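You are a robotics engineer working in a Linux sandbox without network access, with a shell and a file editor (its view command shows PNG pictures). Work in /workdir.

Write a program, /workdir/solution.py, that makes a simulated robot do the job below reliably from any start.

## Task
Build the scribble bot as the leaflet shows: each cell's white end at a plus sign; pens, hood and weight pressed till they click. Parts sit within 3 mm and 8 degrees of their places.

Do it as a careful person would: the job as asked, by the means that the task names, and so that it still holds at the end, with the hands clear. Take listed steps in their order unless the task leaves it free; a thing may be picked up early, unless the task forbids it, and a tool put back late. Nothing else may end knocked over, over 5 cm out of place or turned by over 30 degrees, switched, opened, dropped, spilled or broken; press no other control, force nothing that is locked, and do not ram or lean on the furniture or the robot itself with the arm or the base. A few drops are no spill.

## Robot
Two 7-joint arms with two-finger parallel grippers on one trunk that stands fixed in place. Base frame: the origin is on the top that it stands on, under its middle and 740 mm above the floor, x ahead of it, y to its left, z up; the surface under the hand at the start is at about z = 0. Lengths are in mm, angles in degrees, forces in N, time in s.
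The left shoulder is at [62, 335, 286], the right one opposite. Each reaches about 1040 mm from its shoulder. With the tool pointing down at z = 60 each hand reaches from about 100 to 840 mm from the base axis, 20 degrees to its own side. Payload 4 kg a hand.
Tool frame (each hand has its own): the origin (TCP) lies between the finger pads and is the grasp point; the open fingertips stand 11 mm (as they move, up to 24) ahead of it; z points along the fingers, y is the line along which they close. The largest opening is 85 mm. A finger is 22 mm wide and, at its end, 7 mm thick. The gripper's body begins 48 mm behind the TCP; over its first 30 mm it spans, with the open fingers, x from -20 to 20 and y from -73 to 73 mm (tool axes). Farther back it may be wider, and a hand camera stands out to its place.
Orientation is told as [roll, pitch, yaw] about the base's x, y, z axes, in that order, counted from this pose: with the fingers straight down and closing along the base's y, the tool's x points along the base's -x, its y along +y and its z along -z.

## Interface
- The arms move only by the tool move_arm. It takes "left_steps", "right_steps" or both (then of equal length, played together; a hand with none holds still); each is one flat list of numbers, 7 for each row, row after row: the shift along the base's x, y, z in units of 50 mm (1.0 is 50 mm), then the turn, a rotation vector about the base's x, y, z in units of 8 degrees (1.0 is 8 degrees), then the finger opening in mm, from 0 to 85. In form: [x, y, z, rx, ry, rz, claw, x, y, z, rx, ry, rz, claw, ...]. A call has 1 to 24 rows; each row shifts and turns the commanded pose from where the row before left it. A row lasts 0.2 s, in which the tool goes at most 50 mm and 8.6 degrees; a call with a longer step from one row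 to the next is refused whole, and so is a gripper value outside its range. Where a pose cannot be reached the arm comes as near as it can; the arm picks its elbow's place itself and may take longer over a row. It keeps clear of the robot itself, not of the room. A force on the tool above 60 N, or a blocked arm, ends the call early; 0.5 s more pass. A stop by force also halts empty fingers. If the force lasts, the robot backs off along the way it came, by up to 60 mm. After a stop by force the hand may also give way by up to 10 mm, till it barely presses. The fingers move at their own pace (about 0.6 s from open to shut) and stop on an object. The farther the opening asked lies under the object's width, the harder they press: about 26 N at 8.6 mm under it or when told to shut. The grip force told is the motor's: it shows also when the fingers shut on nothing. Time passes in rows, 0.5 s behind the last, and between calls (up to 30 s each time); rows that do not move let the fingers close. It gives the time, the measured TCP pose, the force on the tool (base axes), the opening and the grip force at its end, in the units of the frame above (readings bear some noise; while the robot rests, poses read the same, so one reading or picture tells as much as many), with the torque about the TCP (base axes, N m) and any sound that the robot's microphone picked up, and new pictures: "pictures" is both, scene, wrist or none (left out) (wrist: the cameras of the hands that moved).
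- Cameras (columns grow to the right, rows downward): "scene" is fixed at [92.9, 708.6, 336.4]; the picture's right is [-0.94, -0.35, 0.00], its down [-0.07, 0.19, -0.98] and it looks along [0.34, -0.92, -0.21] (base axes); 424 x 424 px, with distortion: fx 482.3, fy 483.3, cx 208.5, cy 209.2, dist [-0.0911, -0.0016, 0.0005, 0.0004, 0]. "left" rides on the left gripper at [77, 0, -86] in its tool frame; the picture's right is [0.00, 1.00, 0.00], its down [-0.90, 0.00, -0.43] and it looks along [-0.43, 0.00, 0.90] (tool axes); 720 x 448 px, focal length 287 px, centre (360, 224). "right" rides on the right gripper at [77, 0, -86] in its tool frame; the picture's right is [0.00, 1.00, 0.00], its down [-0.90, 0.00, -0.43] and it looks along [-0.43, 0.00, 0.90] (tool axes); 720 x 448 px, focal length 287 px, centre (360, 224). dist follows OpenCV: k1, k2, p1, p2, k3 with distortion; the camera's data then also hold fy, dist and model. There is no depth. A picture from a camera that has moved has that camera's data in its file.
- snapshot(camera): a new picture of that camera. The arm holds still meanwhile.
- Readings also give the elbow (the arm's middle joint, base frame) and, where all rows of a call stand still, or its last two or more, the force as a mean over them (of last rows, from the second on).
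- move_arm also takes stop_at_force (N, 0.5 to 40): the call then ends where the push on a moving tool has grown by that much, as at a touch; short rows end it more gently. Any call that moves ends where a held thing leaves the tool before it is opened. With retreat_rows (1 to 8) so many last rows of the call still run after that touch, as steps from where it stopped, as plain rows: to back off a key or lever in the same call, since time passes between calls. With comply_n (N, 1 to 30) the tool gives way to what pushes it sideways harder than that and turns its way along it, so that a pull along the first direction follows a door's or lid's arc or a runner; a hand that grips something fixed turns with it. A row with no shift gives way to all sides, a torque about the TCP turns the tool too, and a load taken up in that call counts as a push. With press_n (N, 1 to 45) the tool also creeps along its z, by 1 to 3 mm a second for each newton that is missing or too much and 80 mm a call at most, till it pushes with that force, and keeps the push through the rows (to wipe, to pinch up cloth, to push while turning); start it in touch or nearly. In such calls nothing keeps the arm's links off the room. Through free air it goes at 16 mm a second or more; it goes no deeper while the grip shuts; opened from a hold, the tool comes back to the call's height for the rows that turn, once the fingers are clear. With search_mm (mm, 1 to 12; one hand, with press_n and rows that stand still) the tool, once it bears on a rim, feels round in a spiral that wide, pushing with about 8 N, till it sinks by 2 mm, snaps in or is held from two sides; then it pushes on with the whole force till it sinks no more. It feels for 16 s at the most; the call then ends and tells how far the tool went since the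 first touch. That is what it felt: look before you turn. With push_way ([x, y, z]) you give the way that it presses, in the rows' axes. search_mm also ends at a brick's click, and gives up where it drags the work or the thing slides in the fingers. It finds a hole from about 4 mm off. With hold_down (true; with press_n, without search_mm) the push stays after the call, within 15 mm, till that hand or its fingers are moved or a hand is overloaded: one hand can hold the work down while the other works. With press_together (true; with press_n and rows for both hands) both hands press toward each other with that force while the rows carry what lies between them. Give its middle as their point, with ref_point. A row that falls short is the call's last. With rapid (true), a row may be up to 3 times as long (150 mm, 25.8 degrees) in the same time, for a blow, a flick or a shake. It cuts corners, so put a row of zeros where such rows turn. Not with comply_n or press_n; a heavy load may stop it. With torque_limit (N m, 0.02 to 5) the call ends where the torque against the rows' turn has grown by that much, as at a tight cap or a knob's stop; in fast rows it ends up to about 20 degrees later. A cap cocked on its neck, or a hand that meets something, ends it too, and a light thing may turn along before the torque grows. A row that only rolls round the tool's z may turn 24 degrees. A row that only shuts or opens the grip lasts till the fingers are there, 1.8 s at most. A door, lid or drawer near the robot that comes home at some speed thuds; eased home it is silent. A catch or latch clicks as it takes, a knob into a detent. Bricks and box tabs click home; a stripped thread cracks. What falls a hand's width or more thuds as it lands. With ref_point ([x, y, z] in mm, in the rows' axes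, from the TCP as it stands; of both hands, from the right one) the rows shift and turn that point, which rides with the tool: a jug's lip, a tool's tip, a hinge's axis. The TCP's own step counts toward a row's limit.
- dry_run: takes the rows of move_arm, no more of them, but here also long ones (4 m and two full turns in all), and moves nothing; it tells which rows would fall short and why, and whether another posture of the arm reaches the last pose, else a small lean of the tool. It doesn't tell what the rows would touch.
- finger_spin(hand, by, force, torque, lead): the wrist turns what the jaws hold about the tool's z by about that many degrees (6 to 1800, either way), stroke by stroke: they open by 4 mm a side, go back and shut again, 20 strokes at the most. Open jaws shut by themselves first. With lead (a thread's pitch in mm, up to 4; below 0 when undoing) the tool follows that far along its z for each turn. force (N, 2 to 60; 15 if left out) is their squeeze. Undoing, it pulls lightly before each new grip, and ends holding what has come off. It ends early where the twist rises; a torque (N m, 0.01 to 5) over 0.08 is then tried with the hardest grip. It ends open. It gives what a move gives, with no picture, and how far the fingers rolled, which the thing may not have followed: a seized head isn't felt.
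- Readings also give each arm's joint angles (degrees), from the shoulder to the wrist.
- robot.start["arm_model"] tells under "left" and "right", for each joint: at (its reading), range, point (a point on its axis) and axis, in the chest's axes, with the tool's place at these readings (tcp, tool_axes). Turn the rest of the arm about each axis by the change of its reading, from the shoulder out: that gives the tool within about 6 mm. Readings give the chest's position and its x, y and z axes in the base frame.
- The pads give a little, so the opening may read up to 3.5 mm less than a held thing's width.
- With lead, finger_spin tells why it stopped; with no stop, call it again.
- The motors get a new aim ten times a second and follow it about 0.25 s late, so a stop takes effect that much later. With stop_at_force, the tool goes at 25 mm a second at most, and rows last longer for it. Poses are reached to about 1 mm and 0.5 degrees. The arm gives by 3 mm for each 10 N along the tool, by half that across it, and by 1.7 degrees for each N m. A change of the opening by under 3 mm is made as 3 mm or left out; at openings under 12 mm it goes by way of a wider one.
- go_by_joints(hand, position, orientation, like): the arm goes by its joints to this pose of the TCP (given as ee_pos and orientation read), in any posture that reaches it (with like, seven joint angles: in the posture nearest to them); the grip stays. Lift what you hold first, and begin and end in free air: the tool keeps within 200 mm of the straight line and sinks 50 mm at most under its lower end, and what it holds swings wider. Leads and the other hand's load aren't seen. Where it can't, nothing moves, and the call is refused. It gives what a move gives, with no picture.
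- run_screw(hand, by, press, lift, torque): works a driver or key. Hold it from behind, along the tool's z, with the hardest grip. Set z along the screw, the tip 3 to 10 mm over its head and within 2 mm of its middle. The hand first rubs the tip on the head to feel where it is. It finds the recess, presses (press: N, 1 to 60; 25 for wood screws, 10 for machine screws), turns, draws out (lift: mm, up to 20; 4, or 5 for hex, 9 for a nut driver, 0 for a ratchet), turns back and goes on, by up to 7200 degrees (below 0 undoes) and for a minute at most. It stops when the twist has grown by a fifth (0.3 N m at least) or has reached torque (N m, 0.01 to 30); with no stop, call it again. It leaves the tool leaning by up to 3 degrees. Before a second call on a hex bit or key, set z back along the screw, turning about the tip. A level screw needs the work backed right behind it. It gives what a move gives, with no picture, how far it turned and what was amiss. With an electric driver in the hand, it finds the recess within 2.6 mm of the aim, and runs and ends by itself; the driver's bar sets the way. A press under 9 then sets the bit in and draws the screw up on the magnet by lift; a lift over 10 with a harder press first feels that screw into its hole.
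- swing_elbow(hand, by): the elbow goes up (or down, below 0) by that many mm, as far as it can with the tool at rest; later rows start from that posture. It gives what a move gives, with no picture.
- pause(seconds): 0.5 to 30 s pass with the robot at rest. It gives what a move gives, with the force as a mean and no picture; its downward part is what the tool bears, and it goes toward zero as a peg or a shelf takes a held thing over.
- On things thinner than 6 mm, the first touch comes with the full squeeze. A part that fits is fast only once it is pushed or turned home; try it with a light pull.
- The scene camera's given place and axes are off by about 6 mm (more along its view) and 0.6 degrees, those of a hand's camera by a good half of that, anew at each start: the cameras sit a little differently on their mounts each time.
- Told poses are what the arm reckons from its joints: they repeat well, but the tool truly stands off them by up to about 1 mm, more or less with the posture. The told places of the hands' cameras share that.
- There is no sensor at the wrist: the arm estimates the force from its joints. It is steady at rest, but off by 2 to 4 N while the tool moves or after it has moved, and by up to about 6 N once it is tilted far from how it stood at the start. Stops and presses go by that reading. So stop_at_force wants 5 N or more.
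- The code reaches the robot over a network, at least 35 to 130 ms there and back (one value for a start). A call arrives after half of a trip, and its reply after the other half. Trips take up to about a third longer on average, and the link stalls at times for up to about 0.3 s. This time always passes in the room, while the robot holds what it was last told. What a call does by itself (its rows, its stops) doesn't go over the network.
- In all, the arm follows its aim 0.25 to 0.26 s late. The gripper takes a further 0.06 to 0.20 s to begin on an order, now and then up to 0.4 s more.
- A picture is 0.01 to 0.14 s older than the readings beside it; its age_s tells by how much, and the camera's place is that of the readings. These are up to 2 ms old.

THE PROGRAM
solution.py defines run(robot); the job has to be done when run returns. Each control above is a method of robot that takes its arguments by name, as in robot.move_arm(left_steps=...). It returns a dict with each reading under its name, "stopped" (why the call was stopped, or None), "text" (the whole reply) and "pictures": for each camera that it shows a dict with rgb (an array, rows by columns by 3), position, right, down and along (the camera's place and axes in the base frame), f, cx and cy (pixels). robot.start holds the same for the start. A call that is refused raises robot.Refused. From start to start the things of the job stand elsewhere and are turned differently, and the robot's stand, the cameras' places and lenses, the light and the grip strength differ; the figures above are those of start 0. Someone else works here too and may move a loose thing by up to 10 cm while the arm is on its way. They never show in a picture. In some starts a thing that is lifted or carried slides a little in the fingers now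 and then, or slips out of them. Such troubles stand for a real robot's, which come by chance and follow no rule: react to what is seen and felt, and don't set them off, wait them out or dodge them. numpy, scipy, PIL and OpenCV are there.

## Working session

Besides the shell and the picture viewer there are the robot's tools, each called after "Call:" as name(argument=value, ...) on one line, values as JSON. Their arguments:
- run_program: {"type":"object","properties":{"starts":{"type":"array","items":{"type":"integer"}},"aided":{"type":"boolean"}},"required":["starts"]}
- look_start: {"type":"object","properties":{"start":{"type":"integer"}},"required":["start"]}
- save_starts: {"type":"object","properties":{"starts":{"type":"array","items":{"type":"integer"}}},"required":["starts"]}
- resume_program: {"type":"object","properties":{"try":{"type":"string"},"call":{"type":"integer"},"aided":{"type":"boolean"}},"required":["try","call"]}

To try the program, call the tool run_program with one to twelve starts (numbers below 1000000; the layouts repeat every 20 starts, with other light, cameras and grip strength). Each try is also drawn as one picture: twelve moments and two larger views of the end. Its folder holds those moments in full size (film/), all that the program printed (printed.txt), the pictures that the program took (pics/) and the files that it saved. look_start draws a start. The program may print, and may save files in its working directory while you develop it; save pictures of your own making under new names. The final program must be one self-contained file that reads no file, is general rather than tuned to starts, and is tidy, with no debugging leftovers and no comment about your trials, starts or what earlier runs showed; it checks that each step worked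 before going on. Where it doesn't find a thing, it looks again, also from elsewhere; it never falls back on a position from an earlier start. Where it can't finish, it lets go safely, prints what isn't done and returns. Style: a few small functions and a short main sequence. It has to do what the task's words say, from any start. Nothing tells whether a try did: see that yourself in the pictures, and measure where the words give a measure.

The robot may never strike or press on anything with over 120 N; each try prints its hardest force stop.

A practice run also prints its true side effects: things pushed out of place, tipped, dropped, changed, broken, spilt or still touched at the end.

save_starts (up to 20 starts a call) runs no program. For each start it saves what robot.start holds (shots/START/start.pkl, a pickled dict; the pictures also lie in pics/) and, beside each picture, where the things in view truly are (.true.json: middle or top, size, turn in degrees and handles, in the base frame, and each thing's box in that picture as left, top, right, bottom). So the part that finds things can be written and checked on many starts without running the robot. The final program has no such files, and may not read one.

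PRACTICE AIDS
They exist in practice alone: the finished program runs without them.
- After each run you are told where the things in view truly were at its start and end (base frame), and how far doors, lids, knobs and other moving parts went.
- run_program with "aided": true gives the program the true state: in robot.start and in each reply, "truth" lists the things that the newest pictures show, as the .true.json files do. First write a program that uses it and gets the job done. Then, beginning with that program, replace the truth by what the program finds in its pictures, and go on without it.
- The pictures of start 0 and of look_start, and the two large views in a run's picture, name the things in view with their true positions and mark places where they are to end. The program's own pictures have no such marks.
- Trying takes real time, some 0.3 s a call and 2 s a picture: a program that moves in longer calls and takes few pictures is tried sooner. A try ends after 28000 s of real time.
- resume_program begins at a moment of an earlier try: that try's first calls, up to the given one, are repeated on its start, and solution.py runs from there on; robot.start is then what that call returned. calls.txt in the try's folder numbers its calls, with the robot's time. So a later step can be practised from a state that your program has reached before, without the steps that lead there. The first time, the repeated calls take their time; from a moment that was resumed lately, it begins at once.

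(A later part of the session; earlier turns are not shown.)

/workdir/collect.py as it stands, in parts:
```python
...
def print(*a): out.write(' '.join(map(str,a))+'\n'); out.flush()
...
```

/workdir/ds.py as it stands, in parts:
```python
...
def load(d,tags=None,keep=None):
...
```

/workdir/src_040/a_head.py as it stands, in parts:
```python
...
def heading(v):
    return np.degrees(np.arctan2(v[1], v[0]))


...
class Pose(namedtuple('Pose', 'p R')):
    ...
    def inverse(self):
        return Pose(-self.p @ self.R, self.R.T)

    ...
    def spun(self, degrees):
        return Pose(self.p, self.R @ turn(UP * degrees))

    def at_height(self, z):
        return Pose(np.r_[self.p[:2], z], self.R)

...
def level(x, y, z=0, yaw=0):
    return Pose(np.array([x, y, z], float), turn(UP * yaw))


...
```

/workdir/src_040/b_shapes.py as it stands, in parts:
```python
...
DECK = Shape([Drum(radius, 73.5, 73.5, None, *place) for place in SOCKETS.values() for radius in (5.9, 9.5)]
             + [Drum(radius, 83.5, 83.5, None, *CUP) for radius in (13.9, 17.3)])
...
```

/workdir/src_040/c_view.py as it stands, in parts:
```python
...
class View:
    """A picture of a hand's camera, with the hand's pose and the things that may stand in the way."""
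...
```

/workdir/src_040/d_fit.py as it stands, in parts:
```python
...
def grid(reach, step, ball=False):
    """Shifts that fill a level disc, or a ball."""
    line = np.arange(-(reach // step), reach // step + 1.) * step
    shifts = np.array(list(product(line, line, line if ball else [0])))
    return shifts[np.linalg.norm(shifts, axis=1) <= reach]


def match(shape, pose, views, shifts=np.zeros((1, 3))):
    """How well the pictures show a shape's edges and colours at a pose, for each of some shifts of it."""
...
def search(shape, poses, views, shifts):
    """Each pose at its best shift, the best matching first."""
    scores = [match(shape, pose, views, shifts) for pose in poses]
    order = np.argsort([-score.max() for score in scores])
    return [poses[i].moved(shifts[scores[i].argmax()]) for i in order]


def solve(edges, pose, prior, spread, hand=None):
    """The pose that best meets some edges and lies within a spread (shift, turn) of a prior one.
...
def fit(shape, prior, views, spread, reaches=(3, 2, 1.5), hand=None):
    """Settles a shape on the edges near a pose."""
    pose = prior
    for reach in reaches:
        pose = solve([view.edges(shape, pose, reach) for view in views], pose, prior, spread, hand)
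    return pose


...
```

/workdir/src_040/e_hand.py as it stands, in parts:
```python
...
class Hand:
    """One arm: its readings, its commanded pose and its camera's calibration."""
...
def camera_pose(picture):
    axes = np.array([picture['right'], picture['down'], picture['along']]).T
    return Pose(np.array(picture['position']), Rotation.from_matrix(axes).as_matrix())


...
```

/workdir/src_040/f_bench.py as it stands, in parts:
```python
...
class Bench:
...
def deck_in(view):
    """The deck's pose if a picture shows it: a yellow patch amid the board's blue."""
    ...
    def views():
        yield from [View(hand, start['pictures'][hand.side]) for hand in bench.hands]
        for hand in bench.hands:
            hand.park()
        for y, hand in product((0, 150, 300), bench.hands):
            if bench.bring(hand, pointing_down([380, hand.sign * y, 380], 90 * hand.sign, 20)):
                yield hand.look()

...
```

```bash
cd /workdir && cat src/e_hand.py src/f_bench.py
```

```text
# ---------------------------------------------------------------- the hands

UPPER_ARM, FOREARM, WRIST_TO_TCP = 420.8, 314.4, 309.5
TRAVEL_HEIGHT = 260


def between(start, end, step=45, laps=0):
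    """The poses of a straight move, one for each row. It may take a lap more or less round the vertical."""
    shift, yaw = end.p - start.p, twist(start.R[:, 1], end.R[:, 1], UP)
    lean, yaw = turn_between(start.R, turn(-UP * yaw) @ end.R), yaw + 360 * laps
    count = int(max(np.linalg.norm(shift) / step, (abs(yaw) + np.linalg.norm(lean)) / 8)) + 1
    shares = np.linspace(0, 1, count + 1)
    return [start.moved(share * shift, share * lean).moved(0, UP * share * yaw) for share in shares]


def footprint(tool):
    """Where the wrist and the camera stand over the table."""
    return tool([[0, 0, -WRIST_TO_TCP], [77, 0, -86]])[:, :2]


class Hand:
    """One arm: its readings, its commanded pose and its camera's calibration."""

    def __init__(self, robot, side, sounds):
        self.robot, self.side, self.sounds, start = robot, side, sounds, robot.start
        self.sign = 1 if side == 'left' else -1
        self.shoulder = np.add(start['chest position'], start['arm_model'][side]['point'][1])
        self.parking = np.array([430, 400 * self.sign, 380])
        self.barred = []  # poses that proved out of reach
        self.read(start)
        self.aim, self.opening = self.pose, min(self.width, 85)
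        self.mount = self.pose.inverse() @ camera_pose(start['pictures'][side])
        self.lens = np.zeros(7)  # corrections to the camera's place, turn and focal length
        self.board_tone = np.array([-0.18, 0.14, 4.3])  # the board's blue as this camera sees it

    def read(self, reply):
        angles = Rotation.from_euler('xyz', reply[self.side + '_orientation'], degrees=True)
        self.pose = Pose(np.array(reply[self.side + '_ee_pos']), angles.as_matrix() @ turn([0, 180, 0]))
        self.width, self.elbow = reply[self.side + '_grip_width'], np.array(reply[self.side + '_elbow'])

    def call(self, control, **arguments):
        """Uses a control of the robot, and notes its readings and the sounds of catches."""
        reply = getattr(self.robot, control)(**arguments)
        self.sounds += re.findall('snap|click|pop', ' '.join(re.findall('heard:.*', reply['text'])))
        if control not in ('snapshot', 'dry_run'):
            self.read(reply)
        return reply

    def posture(self, pose):
        """The joint angles that reach a pose with the elbow up, or None if they are near a limit."""
        reach = pose([0, 0, -WRIST_TO_TCP]) - self.shoulder
        length = np.linalg.norm(reach)
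        if not 250 < length < 715 or reach[0] < -0.2 * abs(reach[1]) or np.hypot(*reach[:2]) < 120:
            return None
        across = unit(np.cross(UP, reach))
        lift = np.arccos((UPPER_ARM ** 2 + length ** 2 - FOREARM ** 2) / (2 * UPPER_ARM * length))
        upper = turn(-across * np.degrees(lift)) @ unit(reach)
        fore = unit(reach - UPPER_ARM * upper)
        bend = unit(np.cross(fore, pose.axis))
        joints = [-self.sign * heading(reach), twist(UP, upper, across), 0, angle(upper, fore),
                  self.sign * twist(across, bend, fore), angle(fore, pose.axis),
                  self.sign * twist(-bend, pose.R[:, 1], pose.axis)]
        bent = abs(joints[4]) < 100 and joints[5] > 20 or abs(joints[4]) < 12 and joints[5] > 5
        return joints if bent and joints[5] < 113 and abs(joints[6]) < 166 else None

    def follows(self, way, roll=7):
        """Tells whether the joints can go along some poses. A fast roll of the forearm would swing the elbow."""
        postures = [self.posture(pose) for pose in way]
        return all(postures) and (abs(np.diff(postures, axis=0)) < [45, 45, 45, 45, roll, 90, 90]).all()

    def reaches(self, pose):
        """Tells whether the arm gets down to a pose, clear of the other arm in its parking place."""
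        mirrored = pose([0, 0, -WRIST_TO_TCP])[:2] * [1, -1]
        return (np.hypot(*(mirrored - self.shoulder[:2])) > 135 and np.hypot(*(mirrored - self.parking[:2])) > 200
                and all(abs(footprint(pose) - footprint(other)).max() > 30 for other in self.barred)
                and self.follows([pose, pose.at_height(max(pose.p[2], TRAVEL_HEIGHT))], 35))

    def tuck_elbow(self):
        """Raises the elbow again if it has swung out to the side."""
        across = unit(np.cross(UP, self.pose([0, 0, -WRIST_TO_TCP]) - self.shoulder))
        if self.sign * (self.elbow - self.shoulder) @ across > 70:
            self.call('swing_elbow', hand=self.side, by=150)

    def steps(self, way):
        rows = [np.r_[(b.p - a.p) / 50, turn_between(a.R, b.R) / 8, self.opening] for a, b in zip(way, way[1:])]
        return {self.side + '_steps': np.round(rows, 5).ravel().tolist()}

    def move(self, pose=None, opening=None, step=45, laps=0, rows=1, **options):
        """Goes straight to a pose, or stands still for some rows. Tells whether it was unhindered."""
        self.opening = self.opening if opening is None else min(opening, 85)
        way = between(self.aim, pose, step, laps) if pose else [self.aim] * (rows + 1)
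        count = 24 if options else 5
        for first in range(0, len(way) - 1, count):
            if len(way) > 3 and not options:
                self.tuck_elbow()
            reply = self.call('move_arm', **self.steps(way[first:first + count + 1]), **options)
            short = 'out of reach' in reply['text']
            self.barred += way[-1:] if short and way[-1].p[2] < TRAVEL_HEIGHT else []
            done = not (short or reply['stopped'])
            if not done:
                break
        self.aim = pose or self.aim
        error = turn_between(self.aim.R, self.pose.R)
        trust = 1 if not done or np.linalg.norm(self.pose.p - self.aim.p) > 1.5 else 0.3
        self.aim = self.aim.moved(trust * (self.pose.p - self.aim.p), trust * error)
        return done

    def feel(self, pose, force=6):
        """Creeps to a pose and stops at a touch. Tells whether it got there."""
        return self.move(pose, step=5, stop_at_force=force)

    def press(self, force):
        self.move(rows=4, press_n=force, push_way=[0, 0, -1])

    def rise(self, height=TRAVEL_HEIGHT):
        if self.pose.p[2] < height - 20:
            self.move(self.aim.at_height(height))

    def travel(self, pose):
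        """Goes up and over to above a pose. Tells whether it can go straight down to it from there."""
        above = pose.at_height(max(pose.p[2], TRAVEL_HEIGHT))
        if not self.posture(above):
            return False
        self.rise()
        angles = Rotation.from_matrix(above.R @ turn([0, 180, 0])).as_euler('xyz', degrees=True)
        try:
            stopped = self.call('go_by_joints', hand=self.side, position=above.p.tolist(), orientation=angles.tolist(),
                                like=[float(joint) for joint in self.posture(above)])['stopped']
            self.aim = self.pose if stopped else above
            if stopped or 'fall short' not in self.call('dry_run', **self.steps(between(above, pose)))['text']:
                return not stopped
        except self.robot.Refused:
            pass
        self.barred.append(pose)
        return False

    def park(self):
        self.rise(self.parking[2])
        if not self.travel(pointing_down(self.parking, 150 * self.sign)):
            raise Trouble(f'the {self.side} hand did not get out of the way')

    def look(self):
        self.call('pause', seconds=0.5)
        return View(self, self.call('snapshot', camera=self.side)['pictures'][self.side])


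def camera_pose(picture):
    axes = np.array([picture['right'], picture['down'], picture['along']]).T
    return Pose(np.array(picture['position']), Rotation.from_matrix(axes).as_matrix())


def stations(hand, point, direction, height):
    """Tool poses at a height from which the camera sees a point, each with how ill it suits the direction."""
    for yaw, lean, ahead, aside in product(range(0, 360, 20), (0, 20, -20), (5, 15, 25), (0, 25, -25)):
        tool = pointing_down([0, 0, height], yaw, lean)
        eye, ray = tool(hand.mount.p), tool.R @ [-np.tan(np.radians(ahead)), np.tan(np.radians(aside)), 1]
        shift = point - eye - ray * (point - eye)[2] / ray[2]
        yield angle(ray, direction) + 0.2 * (abs(lean) + abs(aside) + abs(ahead - 15)), tool.moved(shift)


# ---------------------------------------------------------------- the bench

class Relief:
    """The heights of the things on the table, widened by each of four margins."""

    ORIGIN, MARGINS = np.array([150, 750]), (1, 3, 5, 8)

    def __init__(self, blocks):
        self.plain = np.zeros((1500, 1000), np.float32)
        for block in sorted(blocks, key=lambda block: block[:, 2].max()):
            corners = cv2.convexHull(np.round(block[:, :2] + self.ORIGIN).astype(np.int32))
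            cv2.fillConvexPoly(self.plain, corners, block[:, 2].max())
        kernels = (cv2.getStructuringElement(cv2.MORPH_ELLIPSE, (2 * margin + 1,) * 2) for margin in self.MARGINS)
        self.widened = np.dstack([cv2.dilate(self.plain, kernel) for kernel in kernels])

    def heights(self, points):
        return sample(self.plain, np.round(points[..., :2] + self.ORIGIN))

    def gaps(self, points):
        """For each margin, how far the points stay over the things."""
        return (points[:, 2:] - sample(self.widened, points[:, :2] + self.ORIGIN)).min(0)

    def cleared(self, tool, body, most):
        """A tool pose, raised clear of the things by so much at most, with a cost for how tight it is."""
        lifts = np.maximum(0, 1.2 - self.gaps(tool(body)))
        costs = np.where(lifts <= most, [45, 15, 5, 0] + 4 * lifts, np.inf)
        return costs.min(), tool.moved(UP * lifts[costs.argmin()])

    def room(self, points):
        """How far the bare board reaches round each point."""
        distances = cv2.distanceTransform(np.uint8(abs(self.plain - GROUNDS[1]) < 0.5), cv2.DIST_L2, 5)
        return sample(distances, points[..., :2] + self.ORIGIN)


class Bench:
    """The hands, and where the deck, the board, the leaflet and the parts are."""

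    def __init__(self, robot):
        self.sounds = []
        self.hands = [Hand(robot, side, self.sounds) for side in ('left', 'right')]
        self.busy = self.deck = self.board = self.leaflet = None
        self.parts = kit((1, -1))

    def relief(self, without=None):
        fixed = ((self.deck, DECK_BLOCKS), (self.board, BOARD_BLOCKS), (self.leaflet, LEAFLET_BLOCKS))
        loose = [part.pose(hull(drum)) for part in self.parts if part.pose and part is not without
                 for drum in part.shape.drums]
        return Relief(ROBOT_BLOCKS + loose + [pose(block) for pose, blocks in fixed for block in blocks])

    def assembly(self):
        """The deck and what stands fast on it, as one shape."""
        fast = [(drum, *part.seat.p) for part in self.parts if part.seated and part.round and part.seat.axis[2] > 0.5
                for drum in part.shape.drums]
        return Shape(DECK.drums + [Drum(drum.radius, z + drum.low, z + drum.high, None, x, y)
                                   for drum, x, y, z in fast if z + drum.low > 74])

    def screens(self, without=None):
        return [(part.shape, part.pose) for part in self.parts if part.seated and part is not without]

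    def at_seat(self, part):
        """Tells whether a part was last known to be over its seat."""
        return np.linalg.norm((part.pose.p - self.deck(part.seat.p))[:2]) < 12

    def catches(self):
        """How many catches were heard to take during this step, less those heard to pop."""
        return len(self.sounds) - 2 * self.sounds.count('pop')

    def bring(self, hand, pose):
        """Takes a hand to above a pose, with the other out of its way."""
        if self.busy not in (None, hand):
            self.busy.park()
        self.busy = hand
        return hand.travel(pose)

    def effort(self, hand, point):
        return np.linalg.norm(point - hand.shoulder) / 10 + 10 * (hand is not self.busy)

    def look_at(self, point, directions, heights=(100, 160), subject=None):
        """Pictures of a point, as nearly along each direction as a hand can get."""
        relief, body, views = self.relief(subject), gripper(85), []
        top = np.r_[point[:2], max(point[2], relief.heights(point) + 4)]
        for direction in directions:
            options = [(cost + self.effort(hand, point) + (height - heights[0]) / 4, hand, pose)
                       for hand, height in product(self.hands, heights)
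                       for cost, pose in stations(hand, point, direction, height)]
            fit_ones = ((hand, pose) for _, hand, pose in sorted(options, key=lambda option: option[0])
                        if relief.gaps(pose(body))[-1] > 25 and hand.reaches(pose)
                        and (not subject or relief.gaps(np.linspace(top, pose(hand.mount.p), 30)[3:])[1] > 0))
            for hand, pose in islice(fit_ones, 4):
                if self.bring(hand, pose) and hand.move(pose, opening=85):
                    views.append(hand.look())
                    break
        return views


def around(count, start=0, slant=0.55):
    """Downward directions from so many sides."""
    return [turn(UP * (start + 360 * k / count)) @ [slant, 0, -1] for k in range(count)]


# ---------------------------------------------------------------- finding things

# Matches: beyond doubt, enough to go by, worth a closer look, enough where a thing should be, and better than chance.
SURE, FOUND, LIKELY, CONFIRMED, GLIMPSED = 0.75, 0.6, 0.5, 0.45, 0.15


def table_grid(frame, xs, ys, z):
    return frame(np.stack(np.meshgrid(np.arange(*xs, 4), np.arange(*ys, 4), [z]), -1)[:, :, 0])


def deck_in(view):
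    """The deck's pose if a picture shows it: a yellow patch amid the board's blue."""
    points = table_grid(level(0, 0), (150, 600), (-450, 450), 62)
    strength = blurred(ground_map('yellow', [view], points), 5) * blurred(ground_map('board', [view], points), 20)
    for place in peaks(3 * strength, points, 2):
        poses = [level(*place[:2], yaw=yaw) for yaw in range(-24, 25, 4)]
        pose = fit(DECK, search(DECK, poses, [view], grid(32, 2))[0], [view], (5, 5, 6, 0.1, 0.1, 3))
        if match(DECK, pose, [view])[0] > 0.55:
            return pose.at_height(0)


def find_deck(bench, start):
    """Looks for the deck in the first pictures, then from high over the table."""
    def views():
        yield from [View(hand, start['pictures'][hand.side]) for hand in bench.hands]
        for hand in bench.hands:
            hand.park()
        for y, hand in product((0, 150, 300), bench.hands):
            if bench.bring(hand, pointing_down([380, hand.sign * y, 380], 90 * hand.sign, 20)):
                yield hand.look()

    bench.deck = bench.board = next(filter(None, map(deck_in, views())), None)
    if not bench.deck:
        raise Trouble('the deck is not to be seen')
    bench.leaflet = bench.board @ level(170, 0)
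    for hand in bench.hands[::-1]:
        hand.park()
    bench.busy = None


def calibrate(bench, hand):
    """Turns a hand over the deck to learn how its camera sits and sees colours. Gives the pictures."""
    views, deck = [], bench.deck
    for wrist, height in ((45, 150), (135, 235), (225, 150), (315, 235)):
        pose = pointing_down(deck.p + UP * height, heading(deck.p - hand.shoulder) + hand.sign * wrist)
        if not (hand.reaches(pose) and bench.bring(hand, pose) and hand.move(pose, opening=85)):
            raise Trouble(f'the {hand.side} hand does not get over the deck')
        views.append(hand.look())
    guesses = [deck.spun(yaw).at_height(z) for yaw in (-2, 0, 2) for z in range(-24, 25, 3)]
    starts = [search(DECK, guesses, [view], grid(28, 1.2))[0] for view in views]
    edges = [view.edges(DECK, fit(DECK, pose, [view], (5, 5, 5, 0.2, 0.2, 3)), 1.5)
             for view, pose in zip(views, starts)]
    spread = (12, 12, 0.1, 0.4, 0.4, 3)
    deck = fit(DECK, solve(edges, deck, deck, spread, hand), views, spread, (2, 1.5), hand)
    if min(match(DECK, deck, [view])[0] for view in views) < 0.45:
        raise Trouble(f'the {hand.side} camera could not be calibrated')
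    bench.deck = level(*deck.p[:2], yaw=heading(deck.R[:, 0]))
    points = bench.deck(grid(145, 5) + UP * GROUNDS[1])
    tones = np.vstack([sample(view.tones, view.project(points[view.shows(points)])) for view in views])
    hand.board_tone = np.median(tones[tones[:, 0] < tones[:, 1]], 0)
    return views


def plus_ends(bench, views):
    """For each bay, which way along the deck's y its red plus sign lies."""
    def redness(x, end):
        points = bench.deck(grid(2, 1) + [x, BAY_Y + 18 * end, GROUNDS[2]])
        return np.mean([sample(view.tones, view.project(points))[:, 0] for view in views])

    return [1 if redness(x, 1) > redness(x, -1) else -1 for x in BAYS]


def survey(bench, attempt=0):
    """Pictures of the whole work area; each attempt takes them from another side."""
    places = [(x * side, y) for y, side in zip((-310, -105, 105, 310), (1, -1, 1, -1)) for x in (90, -110)]
    direction = around(1, 130 * attempt, 0.4 * bool(attempt))
    return [view for x, y in places for view in bench.look_at(bench.board([x, y, 12]), direction, (270,))]


def find_furniture(bench, views):
    bench.board = fit(BOARD, bench.deck, views, (2, 2, 0.01, 0.01, 0.01, 1), (6, 3, 2))
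    shifts = np.array(list(product(range(-15, 16, 3), range(-120, 121, 3), [0])), float) @ bench.board.R.T
    poses = [bench.board @ level(178, 0, yaw=yaw) for yaw in range(-5, 6)]
    bench.leaflet = fit(LEAFLET, search(LEAFLET, poses, views, shifts)[0], views, (3, 3, 0.01, 0.01, 0.01, 1))


def spot(bench, part, views, guesses):
    """Where the pictures show a part: (match, pose) pairs, without the place of its twin."""
    patch, relief = part.shape.drums[0], bench.relief(part)
    layers = np.array([table_grid(bench.board, (-340, 340), (-460, 460), z) for z in (10, 30, 52, 75, 95, 118)])
    ground = relief.heights(layers[0])
    on_board = (abs(bench.board.inverse()(layers[0])) < BOARD.corners.max(0)).all(-1)
    props = cv2.dilate(ground * on_board, np.ones((15, 15)))
    borne = (layers[..., 2] > ground - 4) & (layers[..., 2] < props + 45)
    colour = ground_map(patch.colour, views, layers, bench.leaflet) * borne
    strength = np.array([blurred(layer, patch.radius / 7) - blurred(layer, patch.radius / 2 + 2) for layer in colour])
    others = [other.pose.p for other in bench.parts if other.pose and other is not part]
    for place in peaks(strength, layers, 4):
        score, pose = recognise(part, place, relief, views, guesses)
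        if pose and all(np.linalg.norm(pose.p - other) > 10 for other in others):
            if pose(middle(patch))[2] > relief.heights(pose(middle(patch))) - 6:
                yield score, pose


def update(bench, part, views, least):
    """Sets a part's pose from some pictures. Tells whether they show it. Where it is expected, less will do."""
    found = list(spot(bench, part, views, resting))
    if not any(score > SURE for score, _ in found):
        found += [(score - 0.1, pose) for score, pose in spot(bench, part, views, askew)]
    if part.pose:
        found = [(score + 0.1 * (np.linalg.norm(pose.p - part.pose.p) < 15), pose) for score, pose in found]
    score, pose = max(found, key=itemgetter(0), default=(0, None))
    part.pose = pose if score > least else None
    return score > least


def locate(bench, part, attempt):
    """Measures a part from close by. If it isn't where it was, the table is searched for it."""
    for again in range(attempt, attempt + 7):
        if part.pose:
            place = part.pose.p
            views = bench.look_at(place, around(3, 40 * again), subject=part)
            if update(bench, part, views, FOUND) and np.linalg.norm(part.pose.p - place) < 30:
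                return
        else:
            update(bench, part, survey(bench, again), LIKELY)
    raise Trouble(f'the {part.name} is not to be found')
```

View /workdir/runs/040_start505/film.png

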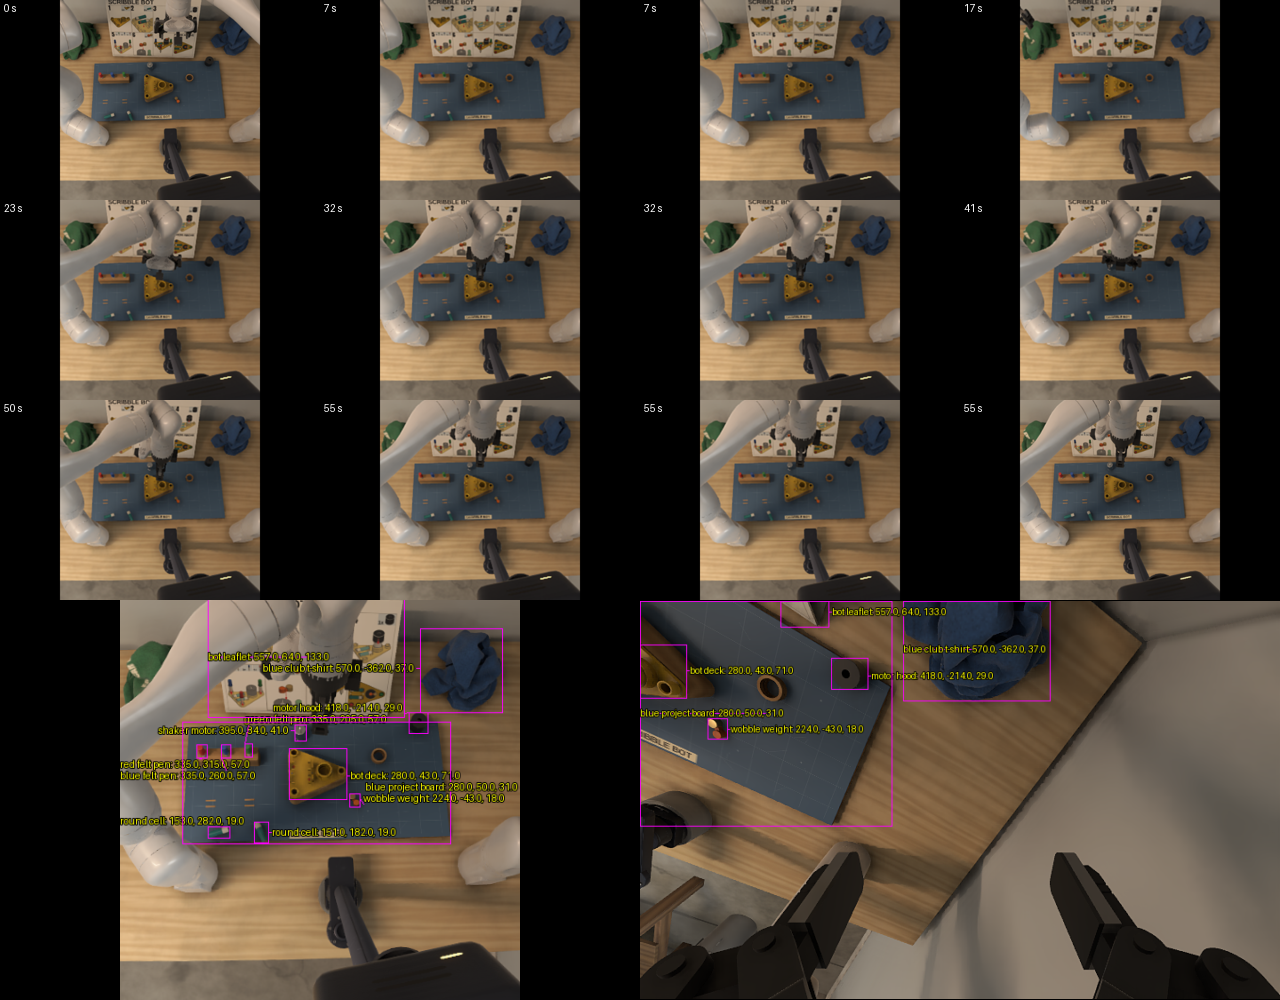

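```bash
cd /workdir && mkdir -p keep && cp -r runs/040_start505 keep/ && cat src/c_view.py src/d_fit.py; cat runs/040_start505/pics/013_left.json; cat ds.py | head -60
```

```text
# ---------------------------------------------------------------- pictures

# Ranges of log(red / green), log(blue / green) and log brightness, counted from the board's blue.
COLOURS = {
    'board': ((-0.08, 0.08), (-0.08, 0.06), (-1, 1)), 'yellow': ((0.3, 0.6), (-1.7, -0.85), (-1, 2)),
    'teal': ((-0.8, -0.17), (-0.3, -0.15), (-1, 2)), 'white': ((0.2, 0.31), (-0.32, -0.2), (0.3, 2)),
    'steel': ((0.17, 0.27), (-0.27, -0.16), (-0.1, 2)), 'black': ((0.19, 0.3), (-0.26, -0.15), (-3, -0.3)),
    'orange': ((0.66, 1.2), (-1.3, -0.55), (-1, 2)), 'brass': ((0.28, 0.46), (-0.8, -0.55), (-1, 2)),
    'green': ((-0.7, -0.22), (-1, -0.52), (-1, 2)), 'blue': ((-0.45, 0.08), (0.2, 0.6), (-1, 2)),
    'red': ((0.8, 1.7), (-0.45, -0.12), (-1, 2))}


def sample(image, pixels):
    """An image's values at pixel positions of any shape; zero outside it."""
    flat = np.asarray(pixels, np.float32).reshape(-1, 2)
    padded = np.resize(flat, (len(flat) // 500 + 1, 500, 2))
    values = cv2.remap(image, padded, None, cv2.INTER_LINEAR).reshape(-1, *image.shape[2:])
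    return values[:len(flat)].reshape(np.shape(pixels)[:-1] + image.shape[2:])


def blurred(image, sigma):
    return cv2.GaussianBlur(image.astype(np.float32), (0, 0), sigma)


class View:
    """A picture of a hand's camera, with the hand's pose and the things that may stand in the way."""

    def __init__(self, hand, picture):
        self.hand, self.tool, self.width, self.screens = hand, hand.pose, min(hand.width, 85), []
        self.focal, self.centre = picture['f'], np.array([picture['cx'], picture['cy']])
        self.rgb = blurred(picture['rgb'], 0.6)
        red, green, blue = np.log(self.rgb + 4).transpose(2, 0, 1)
        self.tones = np.dstack([red - green, blue - green, (red + green + blue) / 3])
        dx, dy = (cv2.Sobel(np.log(self.rgb + 15), -1, *order, scale=1 / 8) for order in ((1, 0), (0, 1)))
        energy = (dx ** 2 + dy ** 2).sum(2, keepdims=True)
        self.faint = np.sqrt(0.03 ** 2 + 4 * np.median(energy))  # the contrast of a barely visible edge
        doubled = np.dstack([(dx ** 2 - dy ** 2).sum(2), 2 * (dx * dy).sum(2)])  # cosine and sine of twice its angle
        self.grain = blurred(doubled / (energy + self.faint ** 2), 0.8)

    def camera(self):
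        lens = self.hand.lens
        return self.tool @ self.hand.mount @ Pose(lens[:3], turn(lens[3:6]))

    def project(self, points):
        seen = self.camera().inverse()(points)
        return seen[..., :2] / np.maximum(seen[..., 2:], 1) * self.focal * (1 + self.hand.lens[6] / 100) + self.centre

    def shows(self, points):
        """Which points are in the picture and not behind the fingers or other things."""
        eye, local = self.hand.mount.p, self.tool.inverse()(points)
        share = np.minimum(1, (fingertips(self.width) - eye[2]) / np.maximum(local[:, 2] - eye[2], 1e-3))
        passing = eye + share[:, None] * (local - eye)
        shown = (passing[:, 0] > 13) | ((abs(passing[:, 1]) < self.width / 2 + 2) & (passing[:, 0] > -45))
        for shape, pose in self.screens:
            shown &= ~hidden(shape, pose.inverse()(points), pose.inverse()(self.camera().p))
        return shown & (abs(self.project(points) - self.centre) < self.centre - 4).all(1)

    def likeness(self, colour, pixels):
        """How much some pixels have a colour, 0 to 1."""
        tones = sample(self.tones, pixels) - self.hand.board_tone
        excess = (tones - np.clip(tones, *np.transpose(COLOURS[colour]))) / [0.05, 0.05, 0.25]
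        return np.exp(-(excess ** 2).sum(-1))

    def trace(self, shape, pose):
        """The visible edges of a shape: points in its frame, their pixels and the normals there."""
        points, directions = outline(shape, pose.inverse()(self.camera().p))
        shown = self.shows(pose(points))
        pixels, ahead = self.project(pose([points[shown], (points + 0.1 * directions)[shown]]))
        return points[shown], pixels, unit(ahead - pixels)[:, ::-1] * [1, -1]

    def edges(self, shape, pose, reach):
        """Where the picture has an edge near each point of a shape's outline, and how distinct it is."""
        points, pixels, normals = self.trace(shape, pose)
        offsets = np.arange(-reach - 0.75, reach + 0.8, 0.25)
        across = pixels[:, None] + offsets[:, None] * normals[:, None]
        profile = np.mean([sample(self.rgb, across + k * normals[:, None, ::-1] * [1, -1]) for k in (-1, 0, 1)], 0)
        slope = np.linalg.norm(profile[:, 4:] - profile[:, :-4], axis=2)
        before, here, after = slope[:, :-2], slope[:, 1:-1], slope[:, 2:]
        contrast = here / (profile[:, 3:-3].mean(2) + 15)
        clarity = contrast ** 2 / (contrast ** 2 + self.faint ** 2) * (here >= np.maximum(before, after))
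        best = np.arange(len(points)), np.argmax(clarity * contrast ** 0.3 * np.exp(-(offsets[3:-3] / reach) ** 2), 1)
        between = ((before - after) / (before - 2 * here + after - 1e-6))[best] / 8
        found = pixels + (offsets[3:-3][best[1]] + np.clip(between, -0.2, 0.2))[:, None] * normals
        return self, points, found, normals, clarity[best]


# ---------------------------------------------------------------- fitting shapes to pictures

LOOSE = (3, 3, 3, 10, 10, 10)  # how far a fit may shift and turn a guess


def grid(reach, step, ball=False):
    """Shifts that fill a level disc, or a ball."""
    line = np.arange(-(reach // step), reach // step + 1.) * step
    shifts = np.array(list(product(line, line, line if ball else [0])))
    return shifts[np.linalg.norm(shifts, axis=1) <= reach]


def match(shape, pose, views, shifts=np.zeros((1, 3))):
    """How well the pictures show a shape's edges and colours at a pose, for each of some shifts of it."""
    def shifted(view, points):
        pixels = view.project(points)
        return pixels + np.tensordot(shifts, view.project(points + np.eye(3)[:, None]) - pixels, 1)

    edges, colours = [np.zeros((len(shifts), 20))], [np.zeros((len(shifts), 1))]
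    for view in views:
        points, _, normals = view.trace(shape, pose)
        doubled = np.c_[normals[:, 0] ** 2 - normals[:, 1] ** 2, 2 * normals.prod(1)]
        edges.append(np.einsum('snk,nk->sn', sample(view.grain, shifted(view, pose(points))), doubled))
        for drum in shape.drums:
            if drum.colour:
                core = pose([(drum.x, drum.y, z) for z in np.linspace(drum.low, drum.high, 7)[1::2]])
                colours.append(view.likeness(drum.colour, shifted(view, core[view.shows(core)])))
    return np.hstack(edges).mean(1) + 0.4 * np.hstack(colours).mean(1)


def search(shape, poses, views, shifts):
    """Each pose at its best shift, the best matching first."""
    scores = [match(shape, pose, views, shifts) for pose in poses]
    order = np.argsort([-score.max() for score in scores])
    return [poses[i].moved(shifts[scores[i].argmax()]) for i in order]


def solve(edges, pose, prior, spread, hand=None):
    """The pose that best meets some edges and lies within a spread (shift, turn) of a prior one.

    With a hand, its camera's calibration is adjusted too.
    """
    def misfit(x):
        if hand:
            hand.lens = x[6:]
        trial = prior.moved(x[:3], x[3:6])
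        errors = [((view.project(trial(points)) - found) * normals).sum(1) for view, points, found, normals, _ in edges]
        return np.concatenate([np.arctan(error) * weight for error, weight in zip(errors, weights)] + [x / spread])

    weights = [edge[4] * 12 / np.sqrt(len(edge[4]) + 20) for edge in edges]
    start = np.r_[pose.p - prior.p, turn_between(prior.R, pose.R)]
    if hand:
        start, spread = np.r_[start, hand.lens], np.r_[spread, 5, 5, 6, 0.5, 0.5, 0.5, 0.6]
    step = least_squares(lambda x: misfit(start + x), 0 * start, max_nfev=8, ftol=1e-3, x_scale=10).x
    misfit(start + step)
    return prior.moved((start + step)[:3], (start + step)[3:6])


def fit(shape, prior, views, spread, reaches=(3, 2, 1.5), hand=None):
    """Settles a shape on the edges near a pose."""
    pose = prior
    for reach in reaches:
        pose = solve([view.edges(shape, pose, reach) for view in views], pose, prior, spread, hand)
    return pose


def ground_map(colour, views, points, leaflet=None):
    """How much the pictures agree that each point of a grid has a colour. The leaflet's prints don't count."""
    flat, total, count = points.reshape(-1, 3), np.zeros(points.size // 3), 0.3
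    for view in views:
        shown = view.shows(flat)
        if leaflet:
            eye, local = leaflet.inverse()(view.camera().p), leaflet.inverse()(flat)
            normal = np.cross(*np.diff(LEAFLET.corners[:3], axis=0))
            hit = eye + (local - eye) * (eye @ normal / ((eye - local) @ normal))[:, None]
            shown &= ~((abs(hit[:, 1]) < 215) & (hit[:, 2] > -5) & (hit[:, 2] < eye[2]))
        total, count = total + view.likeness(colour, view.project(flat)) * shown, count + shown
    return (total / count).reshape(points.shape[:-1])


def peaks(strength, points, count, apart=25):
    """The points at the highest peaks of a map."""
    for _ in range(count):
        if strength.max() > 0.06:
            place = points[np.unravel_index(strength.argmax(), strength.shape)]
            strength = strength * (np.linalg.norm((points - place)[..., :2], axis=-1) > apart)
            yield place


def placings(part, place, attitudes):
    """Poses with a part's coloured patch at a place, for each (yaw, pitch, tilt) that doesn't look like another."""
    marks = np.array([[drum.x, drum.y, drum.high] for drum in part.shape.drums])
    turns = Rotation.from_euler('ZYX', list(attitudes), degrees=True).as_matrix()
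    distinct = {tuple(np.round(marks @ R.T, 1).ravel() + 0): R for R in turns}.values()
    return [Pose(place - R @ middle(part.shape.drums[0]), R) for R in distinct]


def resting(part, place, relief, views):
    """Guesses for a part that stands or lies as it usually does, or where it is expected."""
    near = relief.heights(place + grid(30, 5))
    attitudes = ((yaw, 0, tilt) for tilt in part.tilts for yaw in range(0, 360, 45 if tilt % 90 else 15))
    poses = [pose.at_height(ground + lowest(part.shape, pose.R)) for pose in placings(part, place, attitudes)
             for ground in GROUNDS if (abs(near - ground) < 1).any()]
    poses += [part.pose] if part.pose and np.linalg.norm((part.pose.p - place)[:2]) < 30 else []
    return search(part.shape, poses, views, grid(14, 2))


def askew(part, place, relief, views):
    """Guesses for a part that leans on something."""
    points = place + grid(27, 3, ball=True)
    colour = ground_map(part.shape.drums[0].colour, views, points)
    attitudes = (product(range(0, 360, 15), [0], range(0, 181, 15)) if part.round
                 else product(range(0, 360, 30), (-40, -20, 0, 20, 40), range(0, 360, 45)))
    poses = placings(part, points[colour >= 0.8 * colour.max()].mean(0), attitudes)
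    poses = [pose for pose in poses if pose.p[2] > lowest(part.shape, pose.R) - 10]
    best = search(part.shape, poses, views, grid(7, 2, ball=True))[:6]
    return search(part.shape, [fit(part.shape, pose, views, LOOSE) for pose in best], views, grid(6, 1.5, ball=True))


def at_rest(part, pose):
    """A fitted pose, levelled and set on the ground where it nearly is so."""
    ups = [turn([tilt, 0, 0])[2] for tilt in part.tilts if tilt % 90 == 0]
    if part.round:
        ups = [turn(UP * (heading(pose.R[2]) - 90)) @ up for up in ups]
    up = pose.R @ max(ups, key=lambda up: up @ pose.R[2])
    R = swing(up, UP) @ pose.R if angle(up, UP) < 6 else pose.R
    height = min((ground + lowest(part.shape, R) for ground in GROUNDS), key=lambda z: abs(z - pose.p[2]))
    return Pose(pose.p, R).at_height(height if abs(height - pose.p[2]) < 4 else pose.p[2])


def right_way_up(pose, views):
    """The weight's pose, turned over if need be: the hole in its hub, a dark spot, marks its underside."""
    hub, doubt = WEIGHT.drums[0], 0
    for view in views:
        facing = unit(view.camera().p - pose.p) @ pose.axis
        centre, ring = (pose(disc(hub.x, 0, radius, hub.high * np.sign(facing))) for radius in (0.7, 4))
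        if abs(facing) > 0.65 and view.shows(ring).all():
            inner, outer = (sample(view.tones, view.project(points))[:, 2] for points in (centre, ring))
            doubt += facing * (np.median(outer) - inner.min() - 0.3)
    return pose.moved(0, 180 * pose.R[:, 0]) if doubt > 0 else pose


def recognise(part, place, relief, views, guesses):
    """The best match and pose for a part whose coloured patch was seen at a place."""
    views = sorted(views, key=lambda v: np.linalg.norm(v.camera().p - place) + 1e3 * ~v.shows(place[None])[0])[:3]
    fits = [fit(part.shape, pose, views, LOOSE) for pose in guesses(part, place, relief, views)[:6]]
    fits = [right_way_up(pose, views) if part.shape is WEIGHT else pose for pose in fits]
    scores = [match(part.shape, pose, views)[0] + 0.005 * pose.axis[2] for pose in fits]
    return (max(scores), at_rest(part, fits[np.argmax(scores)])) if fits else (0, None)


{"position": [216.0, 43.9, 236.6], "right": [0.132, 0.9912, 0.0033], "down": [0.8948, -0.1206, 0.43], "along": [0.4266, -0.0539, -0.9029], "f": 286.7, "cx": 360.0, "cy": 224.0, "age_s": 0.044}import pickle,glob,sys,os,time,types
for f in sorted(glob.glob('/workdir/src/*.py')):
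    if os.path.basename(f)[0] in os.environ.get('PARTS','abcdefgh'): exec(compile(open(f).read(),f,'exec'))
np.set_printoptions(precision=2,suppress=True,linewidth=170)
def tile(ims,cols,out='v/a.png'):
    h=max(i.shape[0] for i in ims); w=max(i.shape[1] for i in ims)
    ims=[np.pad(i,((0,h-i.shape[0]),(0,w-i.shape[1]),(0,0))) for i in ims]
    while len(ims)%cols: ims.append(ims[0]*0)
    cv2.imwrite(out,np.vstack([np.hstack(ims[i:i+cols]) for i in range(0,len(ims),cols)]))
RUNS=sorted(glob.glob('runs/009*')+glob.glob('runs/010*'))
def rundir(n): return n if isinstance(n,str) else sorted(glob.glob(f'runs/*_start{n}'))[-1]
def load(d,tags=None,keep=None):
    d=rundir(d); L=pickle.load(open(d+'/log.pkl','rb')); H={}; V=[]
    cal=pickle.load(open(d+'/cal.pkl','rb')) if os.path.exists(d+'/cal.pkl') else {}
    for l in L:
        h=H.setdefault(l['side'],types.SimpleNamespace(side=l['side'],mount=Pose(*l['mount']),lens=cal.get(l['side'],np.zeros(7)),board_tone=l.get('tone',np.array([-.18,.14,4.3]))))
        if 'lens' in l and not cal: h.lens=l['lens']; h.board_tone=l['tone']
        if tags and l['tag'] not in tags: continue
        if keep and not keep(l): continue
        h.pose=Pose(*l['pose']); h.width=l['width']
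        v=View(h,dict(l['pic'],rgb=cv2.imread(d+'/'+l['file'])[...,::-1])); v.tag=l['tag']; v.truth=l.get('truth'); v.name=d[-2:]+l['file'][:3]; v.l=l; V.append(v)
    T={}
    for l in L:
        for t in l.get('truth') or []:
            if 'centre' in t: T.setdefault((t['name'],tuple(np.round(np.array(t['centre'])/5))),t)
    return V,H,list(T.values())
def crop(v,X,r,size=240,pts=None,label=None):
    u=v.project(np.array(X,float)); c=cv2.getRectSubPix(v.rgb,(2*r,2*r),tuple(map(float,u)))[...,::-1]
    c=(255*np.clip(c/np.percentile(c,99.5),0,1)**.8).astype('u1'); s=size/2/r; im=cv2.resize(c,(size,size),interpolation=cv2.INTER_CUBIC)
    if pts is not None:
        for p in (v.project(pts)-u)*s+size/2-.5: cv2.circle(im,(int(round(p[0])),int(round(p[1]))),0,(255,0,255),2)
    cv2.putText(im,label or v.name,(2,11),0,.4,(0,255,255),1); return im
def fake(d,V=None,H=None,T=None):
    b=Bench.__new__(Bench); b.parts=kit((1,-1)); b.busy=None
    c=np.array([t for t in T if 'deck' in t['name']][0]['centre'])*[1,1,0]+[0,7,0]; b.deck=b.board=Pose(c,np.eye(3))
    L=[t for t in T if 'leaflet' in t['name']]; b.leaflet=level(c[0]+175,L[0]['centre'][1] if L else c[1]); return b
```

```bash
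cd /workdir && python3 - <<'E'
import cv2, numpy as np
ims=[cv2.imread(f'runs/040_start505/pics/{n}_left.png') for n in ('013','020','027','034')]
cv2.imwrite('v/c505.png',np.vstack([np.hstack(ims[:2]),np.hstack(ims[2:])]))
E
```

```text
(no output)
```

View /workdir/v/c505.png

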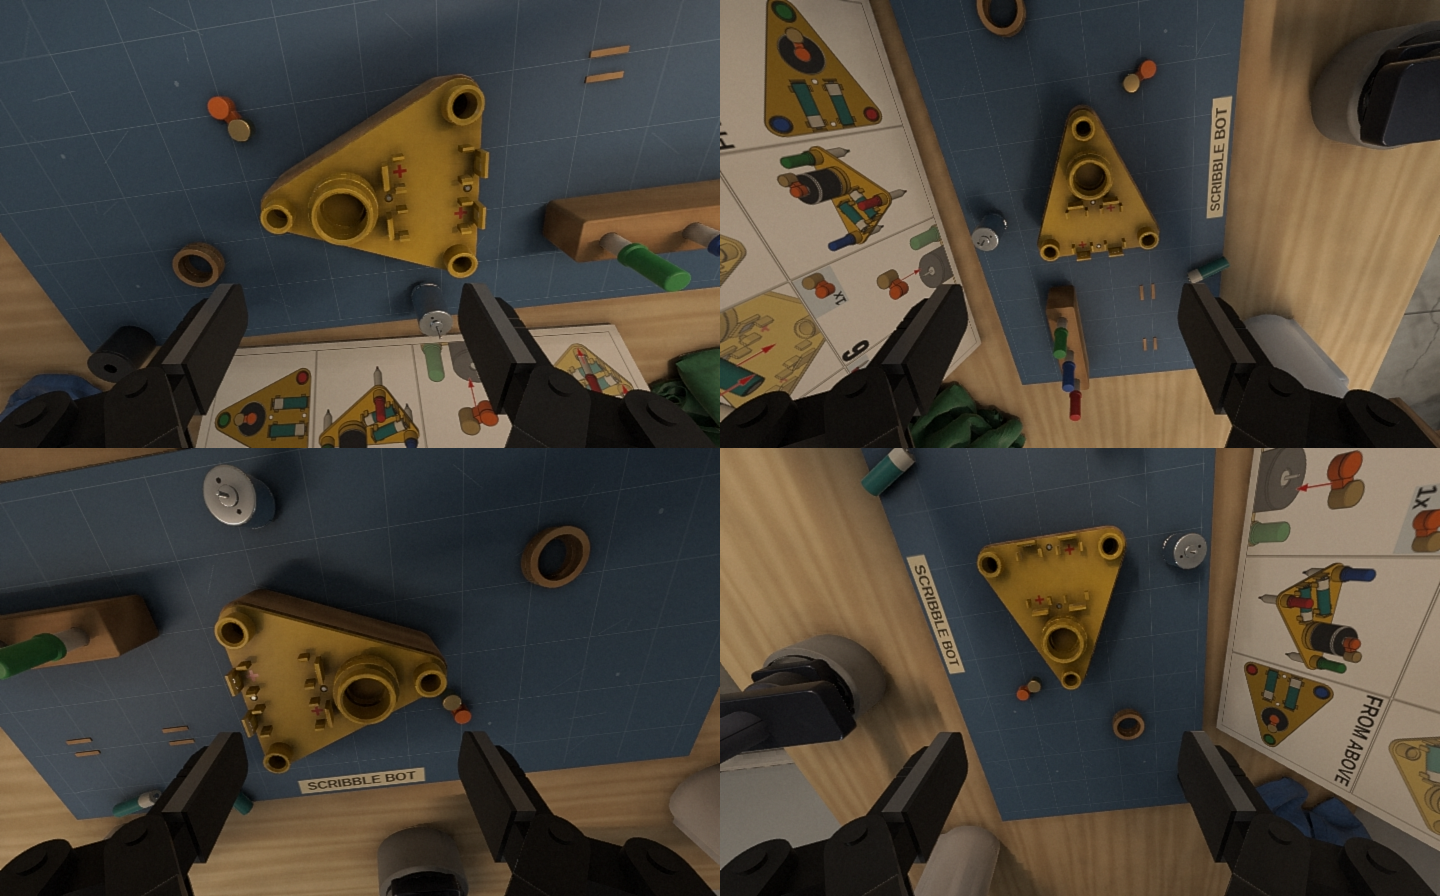

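Call:
save_starts(starts=[505])

```text
shots/505: start.pkl, pics/000_scene.true.json, pics/000_right.true.json, pics/000_left.true.json
```

```bash
cd /workdir && ls shots | tr '\n' ' '; for d in runs/040_*; do echo $d $(ls $d/pics | wc -l); done; ls runs | wc -l; for d in runs/*; do n=$(ls $d/pics 2>/dev/null | wc -l); [ $n -gt 0 ] && echo -n "$d:$n "; done
```

```text
0 1 10 11 12 13 14 15 16 17 18 19 2 3 4 5 505 6 7 8 9 runs/040_start500 184
runs/040_start501 172
runs/040_start502 222
runs/040_start503 198
runs/040_start504 210
runs/040_start505 14
runs/040_start506 184
runs/040_start507 238
runs/040_start508 204
runs/040_start509 332
runs/040_start517 196
runs/040_start531 208
167
runs/002_start1:2 runs/034_start123457:202 runs/034_start77:198 runs/035_start17:204 runs/035_start37:218 runs/035_start4:276 runs/036_start1:6 runs/037_start0:18 runs/038_start12:220 runs/038_start17:228 runs/038_start57:274 runs/039_start11:398 runs/039_start12:404 runs/039_start14:406 runs/039_start17:424 runs/039_start5:252 runs/039_start57:508 runs/040_start500:184 runs/040_start501:172 runs/040_start502:222 runs/040_start503:198 runs/040_start504:210 runs/040_start505:14 runs/040_start506:184 runs/040_start507:238 runs/040_start508:204 runs/040_start509:332 runs/040_start517:196 runs/040_start531:208 
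```

```bash
cd /workdir && cat > t60.py <<'E'
from ds import *
import json
st=pickle.load(open('shots/505/start.pkl','rb'))
rob=types.SimpleNamespace(start=st)
H=[Hand(rob,s,[]) for s in ('left','right')]
for h in H:
    v=View(h,st['pictures'][h.side]); d=deck_in(v); print(h.side,d and (d.p,heading(d.R[:,0]),match(DECK,d,[v])))
deck=next(filter(None,[deck_in(View(h,st['pictures'][h.side])) for h in H]))
hand=H[0]; views=[]
for n in ('013','020','027','034'):
    pic=json.load(open(f'keep/040_start505/pics/{n}_left.json')); pic['rgb']=cv2.imread(f'keep/040_start505/pics/{n}_left.png')[...,::-1]
    hand.pose=camera_pose(pic)@hand.mount.inverse(); views.append(View(hand,pic))
true=level(280,50)
guesses = [deck.spun(yaw).at_height(z) for yaw in (-2, 0, 2) for z in range(-24, 25, 3)]
starts = [search(DECK, guesses, [view], grid(28, 1.2))[0] for view in views]
for s,v in zip(starts,views):
    f=fit(DECK,s,[v],(5,5,5,.2,.2,3)); print('start',s.p,heading(s.R[:,0]),match(DECK,s,[v]),'fit',f.p,heading(f.R[:,0]),match(DECK,f,[v]))
edges = [view.edges(DECK, fit(DECK, pose, [view], (5, 5, 5, 0.2, 0.2, 3)), 1.5) for view, pose in zip(views, starts)]
spread = (12, 12, 0.1, 0.4, 0.4, 3)
d1=solve(edges, deck, deck, spread, hand); print(d1.p,heading(d1.R[:,0]),hand.lens,[match(DECK,d1,[v])[0] for v in views])
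d2=fit(DECK,d1, views, spread, (2, 1.5), hand); print(d2.p,heading(d2.R[:,0]),hand.lens,[match(DECK,d2,[v])[0] for v in views])
E
python3 t60.py
```

```text
left (array([291.98,  32.96,   0.  ]), np.float64(12.222254521824809), array([0.46]))
right (array([279.46,  49.9 ,   0.  ]), np.float64(-0.43012999434348836), array([0.7]))
start [270.38  44.96   0.  ] 10.222254517701252 [0.22] fit [270.19  44.41   1.95] 10.724993053800814 [0.26]
start [275.18  50.96  -3.  ] 10.222254517701252 [0.32] fit [275.74  51.61  -4.31] 10.368568353973952 [0.31]
start [277.58  53.36   9.  ] 10.222254517701252 [0.33] fit [277.5   53.96   9.51] 10.570081988924084 [0.35]
start [267.98  47.36  -3.  ] 10.222254517701252 [0.35] fit [268.51  47.3   -4.52] 10.40470310012564 [0.34]
[271.33  48.58   0.  ] 10.87594346222498 [ 7.32  2.07  3.87  0.77 -0.76 -0.51 -0.7 ] [np.float64(0.255077446879707), np.float64(0.3068744097988707), np.float64(0.3522977685326355), np.float64(0.3343330880336235)]
[271.37  48.17   0.  ] 10.52064469359299 [ 6.2   2.06  3.02  0.76 -0.47 -0.33 -0.06] [np.float64(0.25465405126077123), np.float64(0.30796201309260407), np.float64(0.36290794554489), np.float64(0.34275861171195743)]
```

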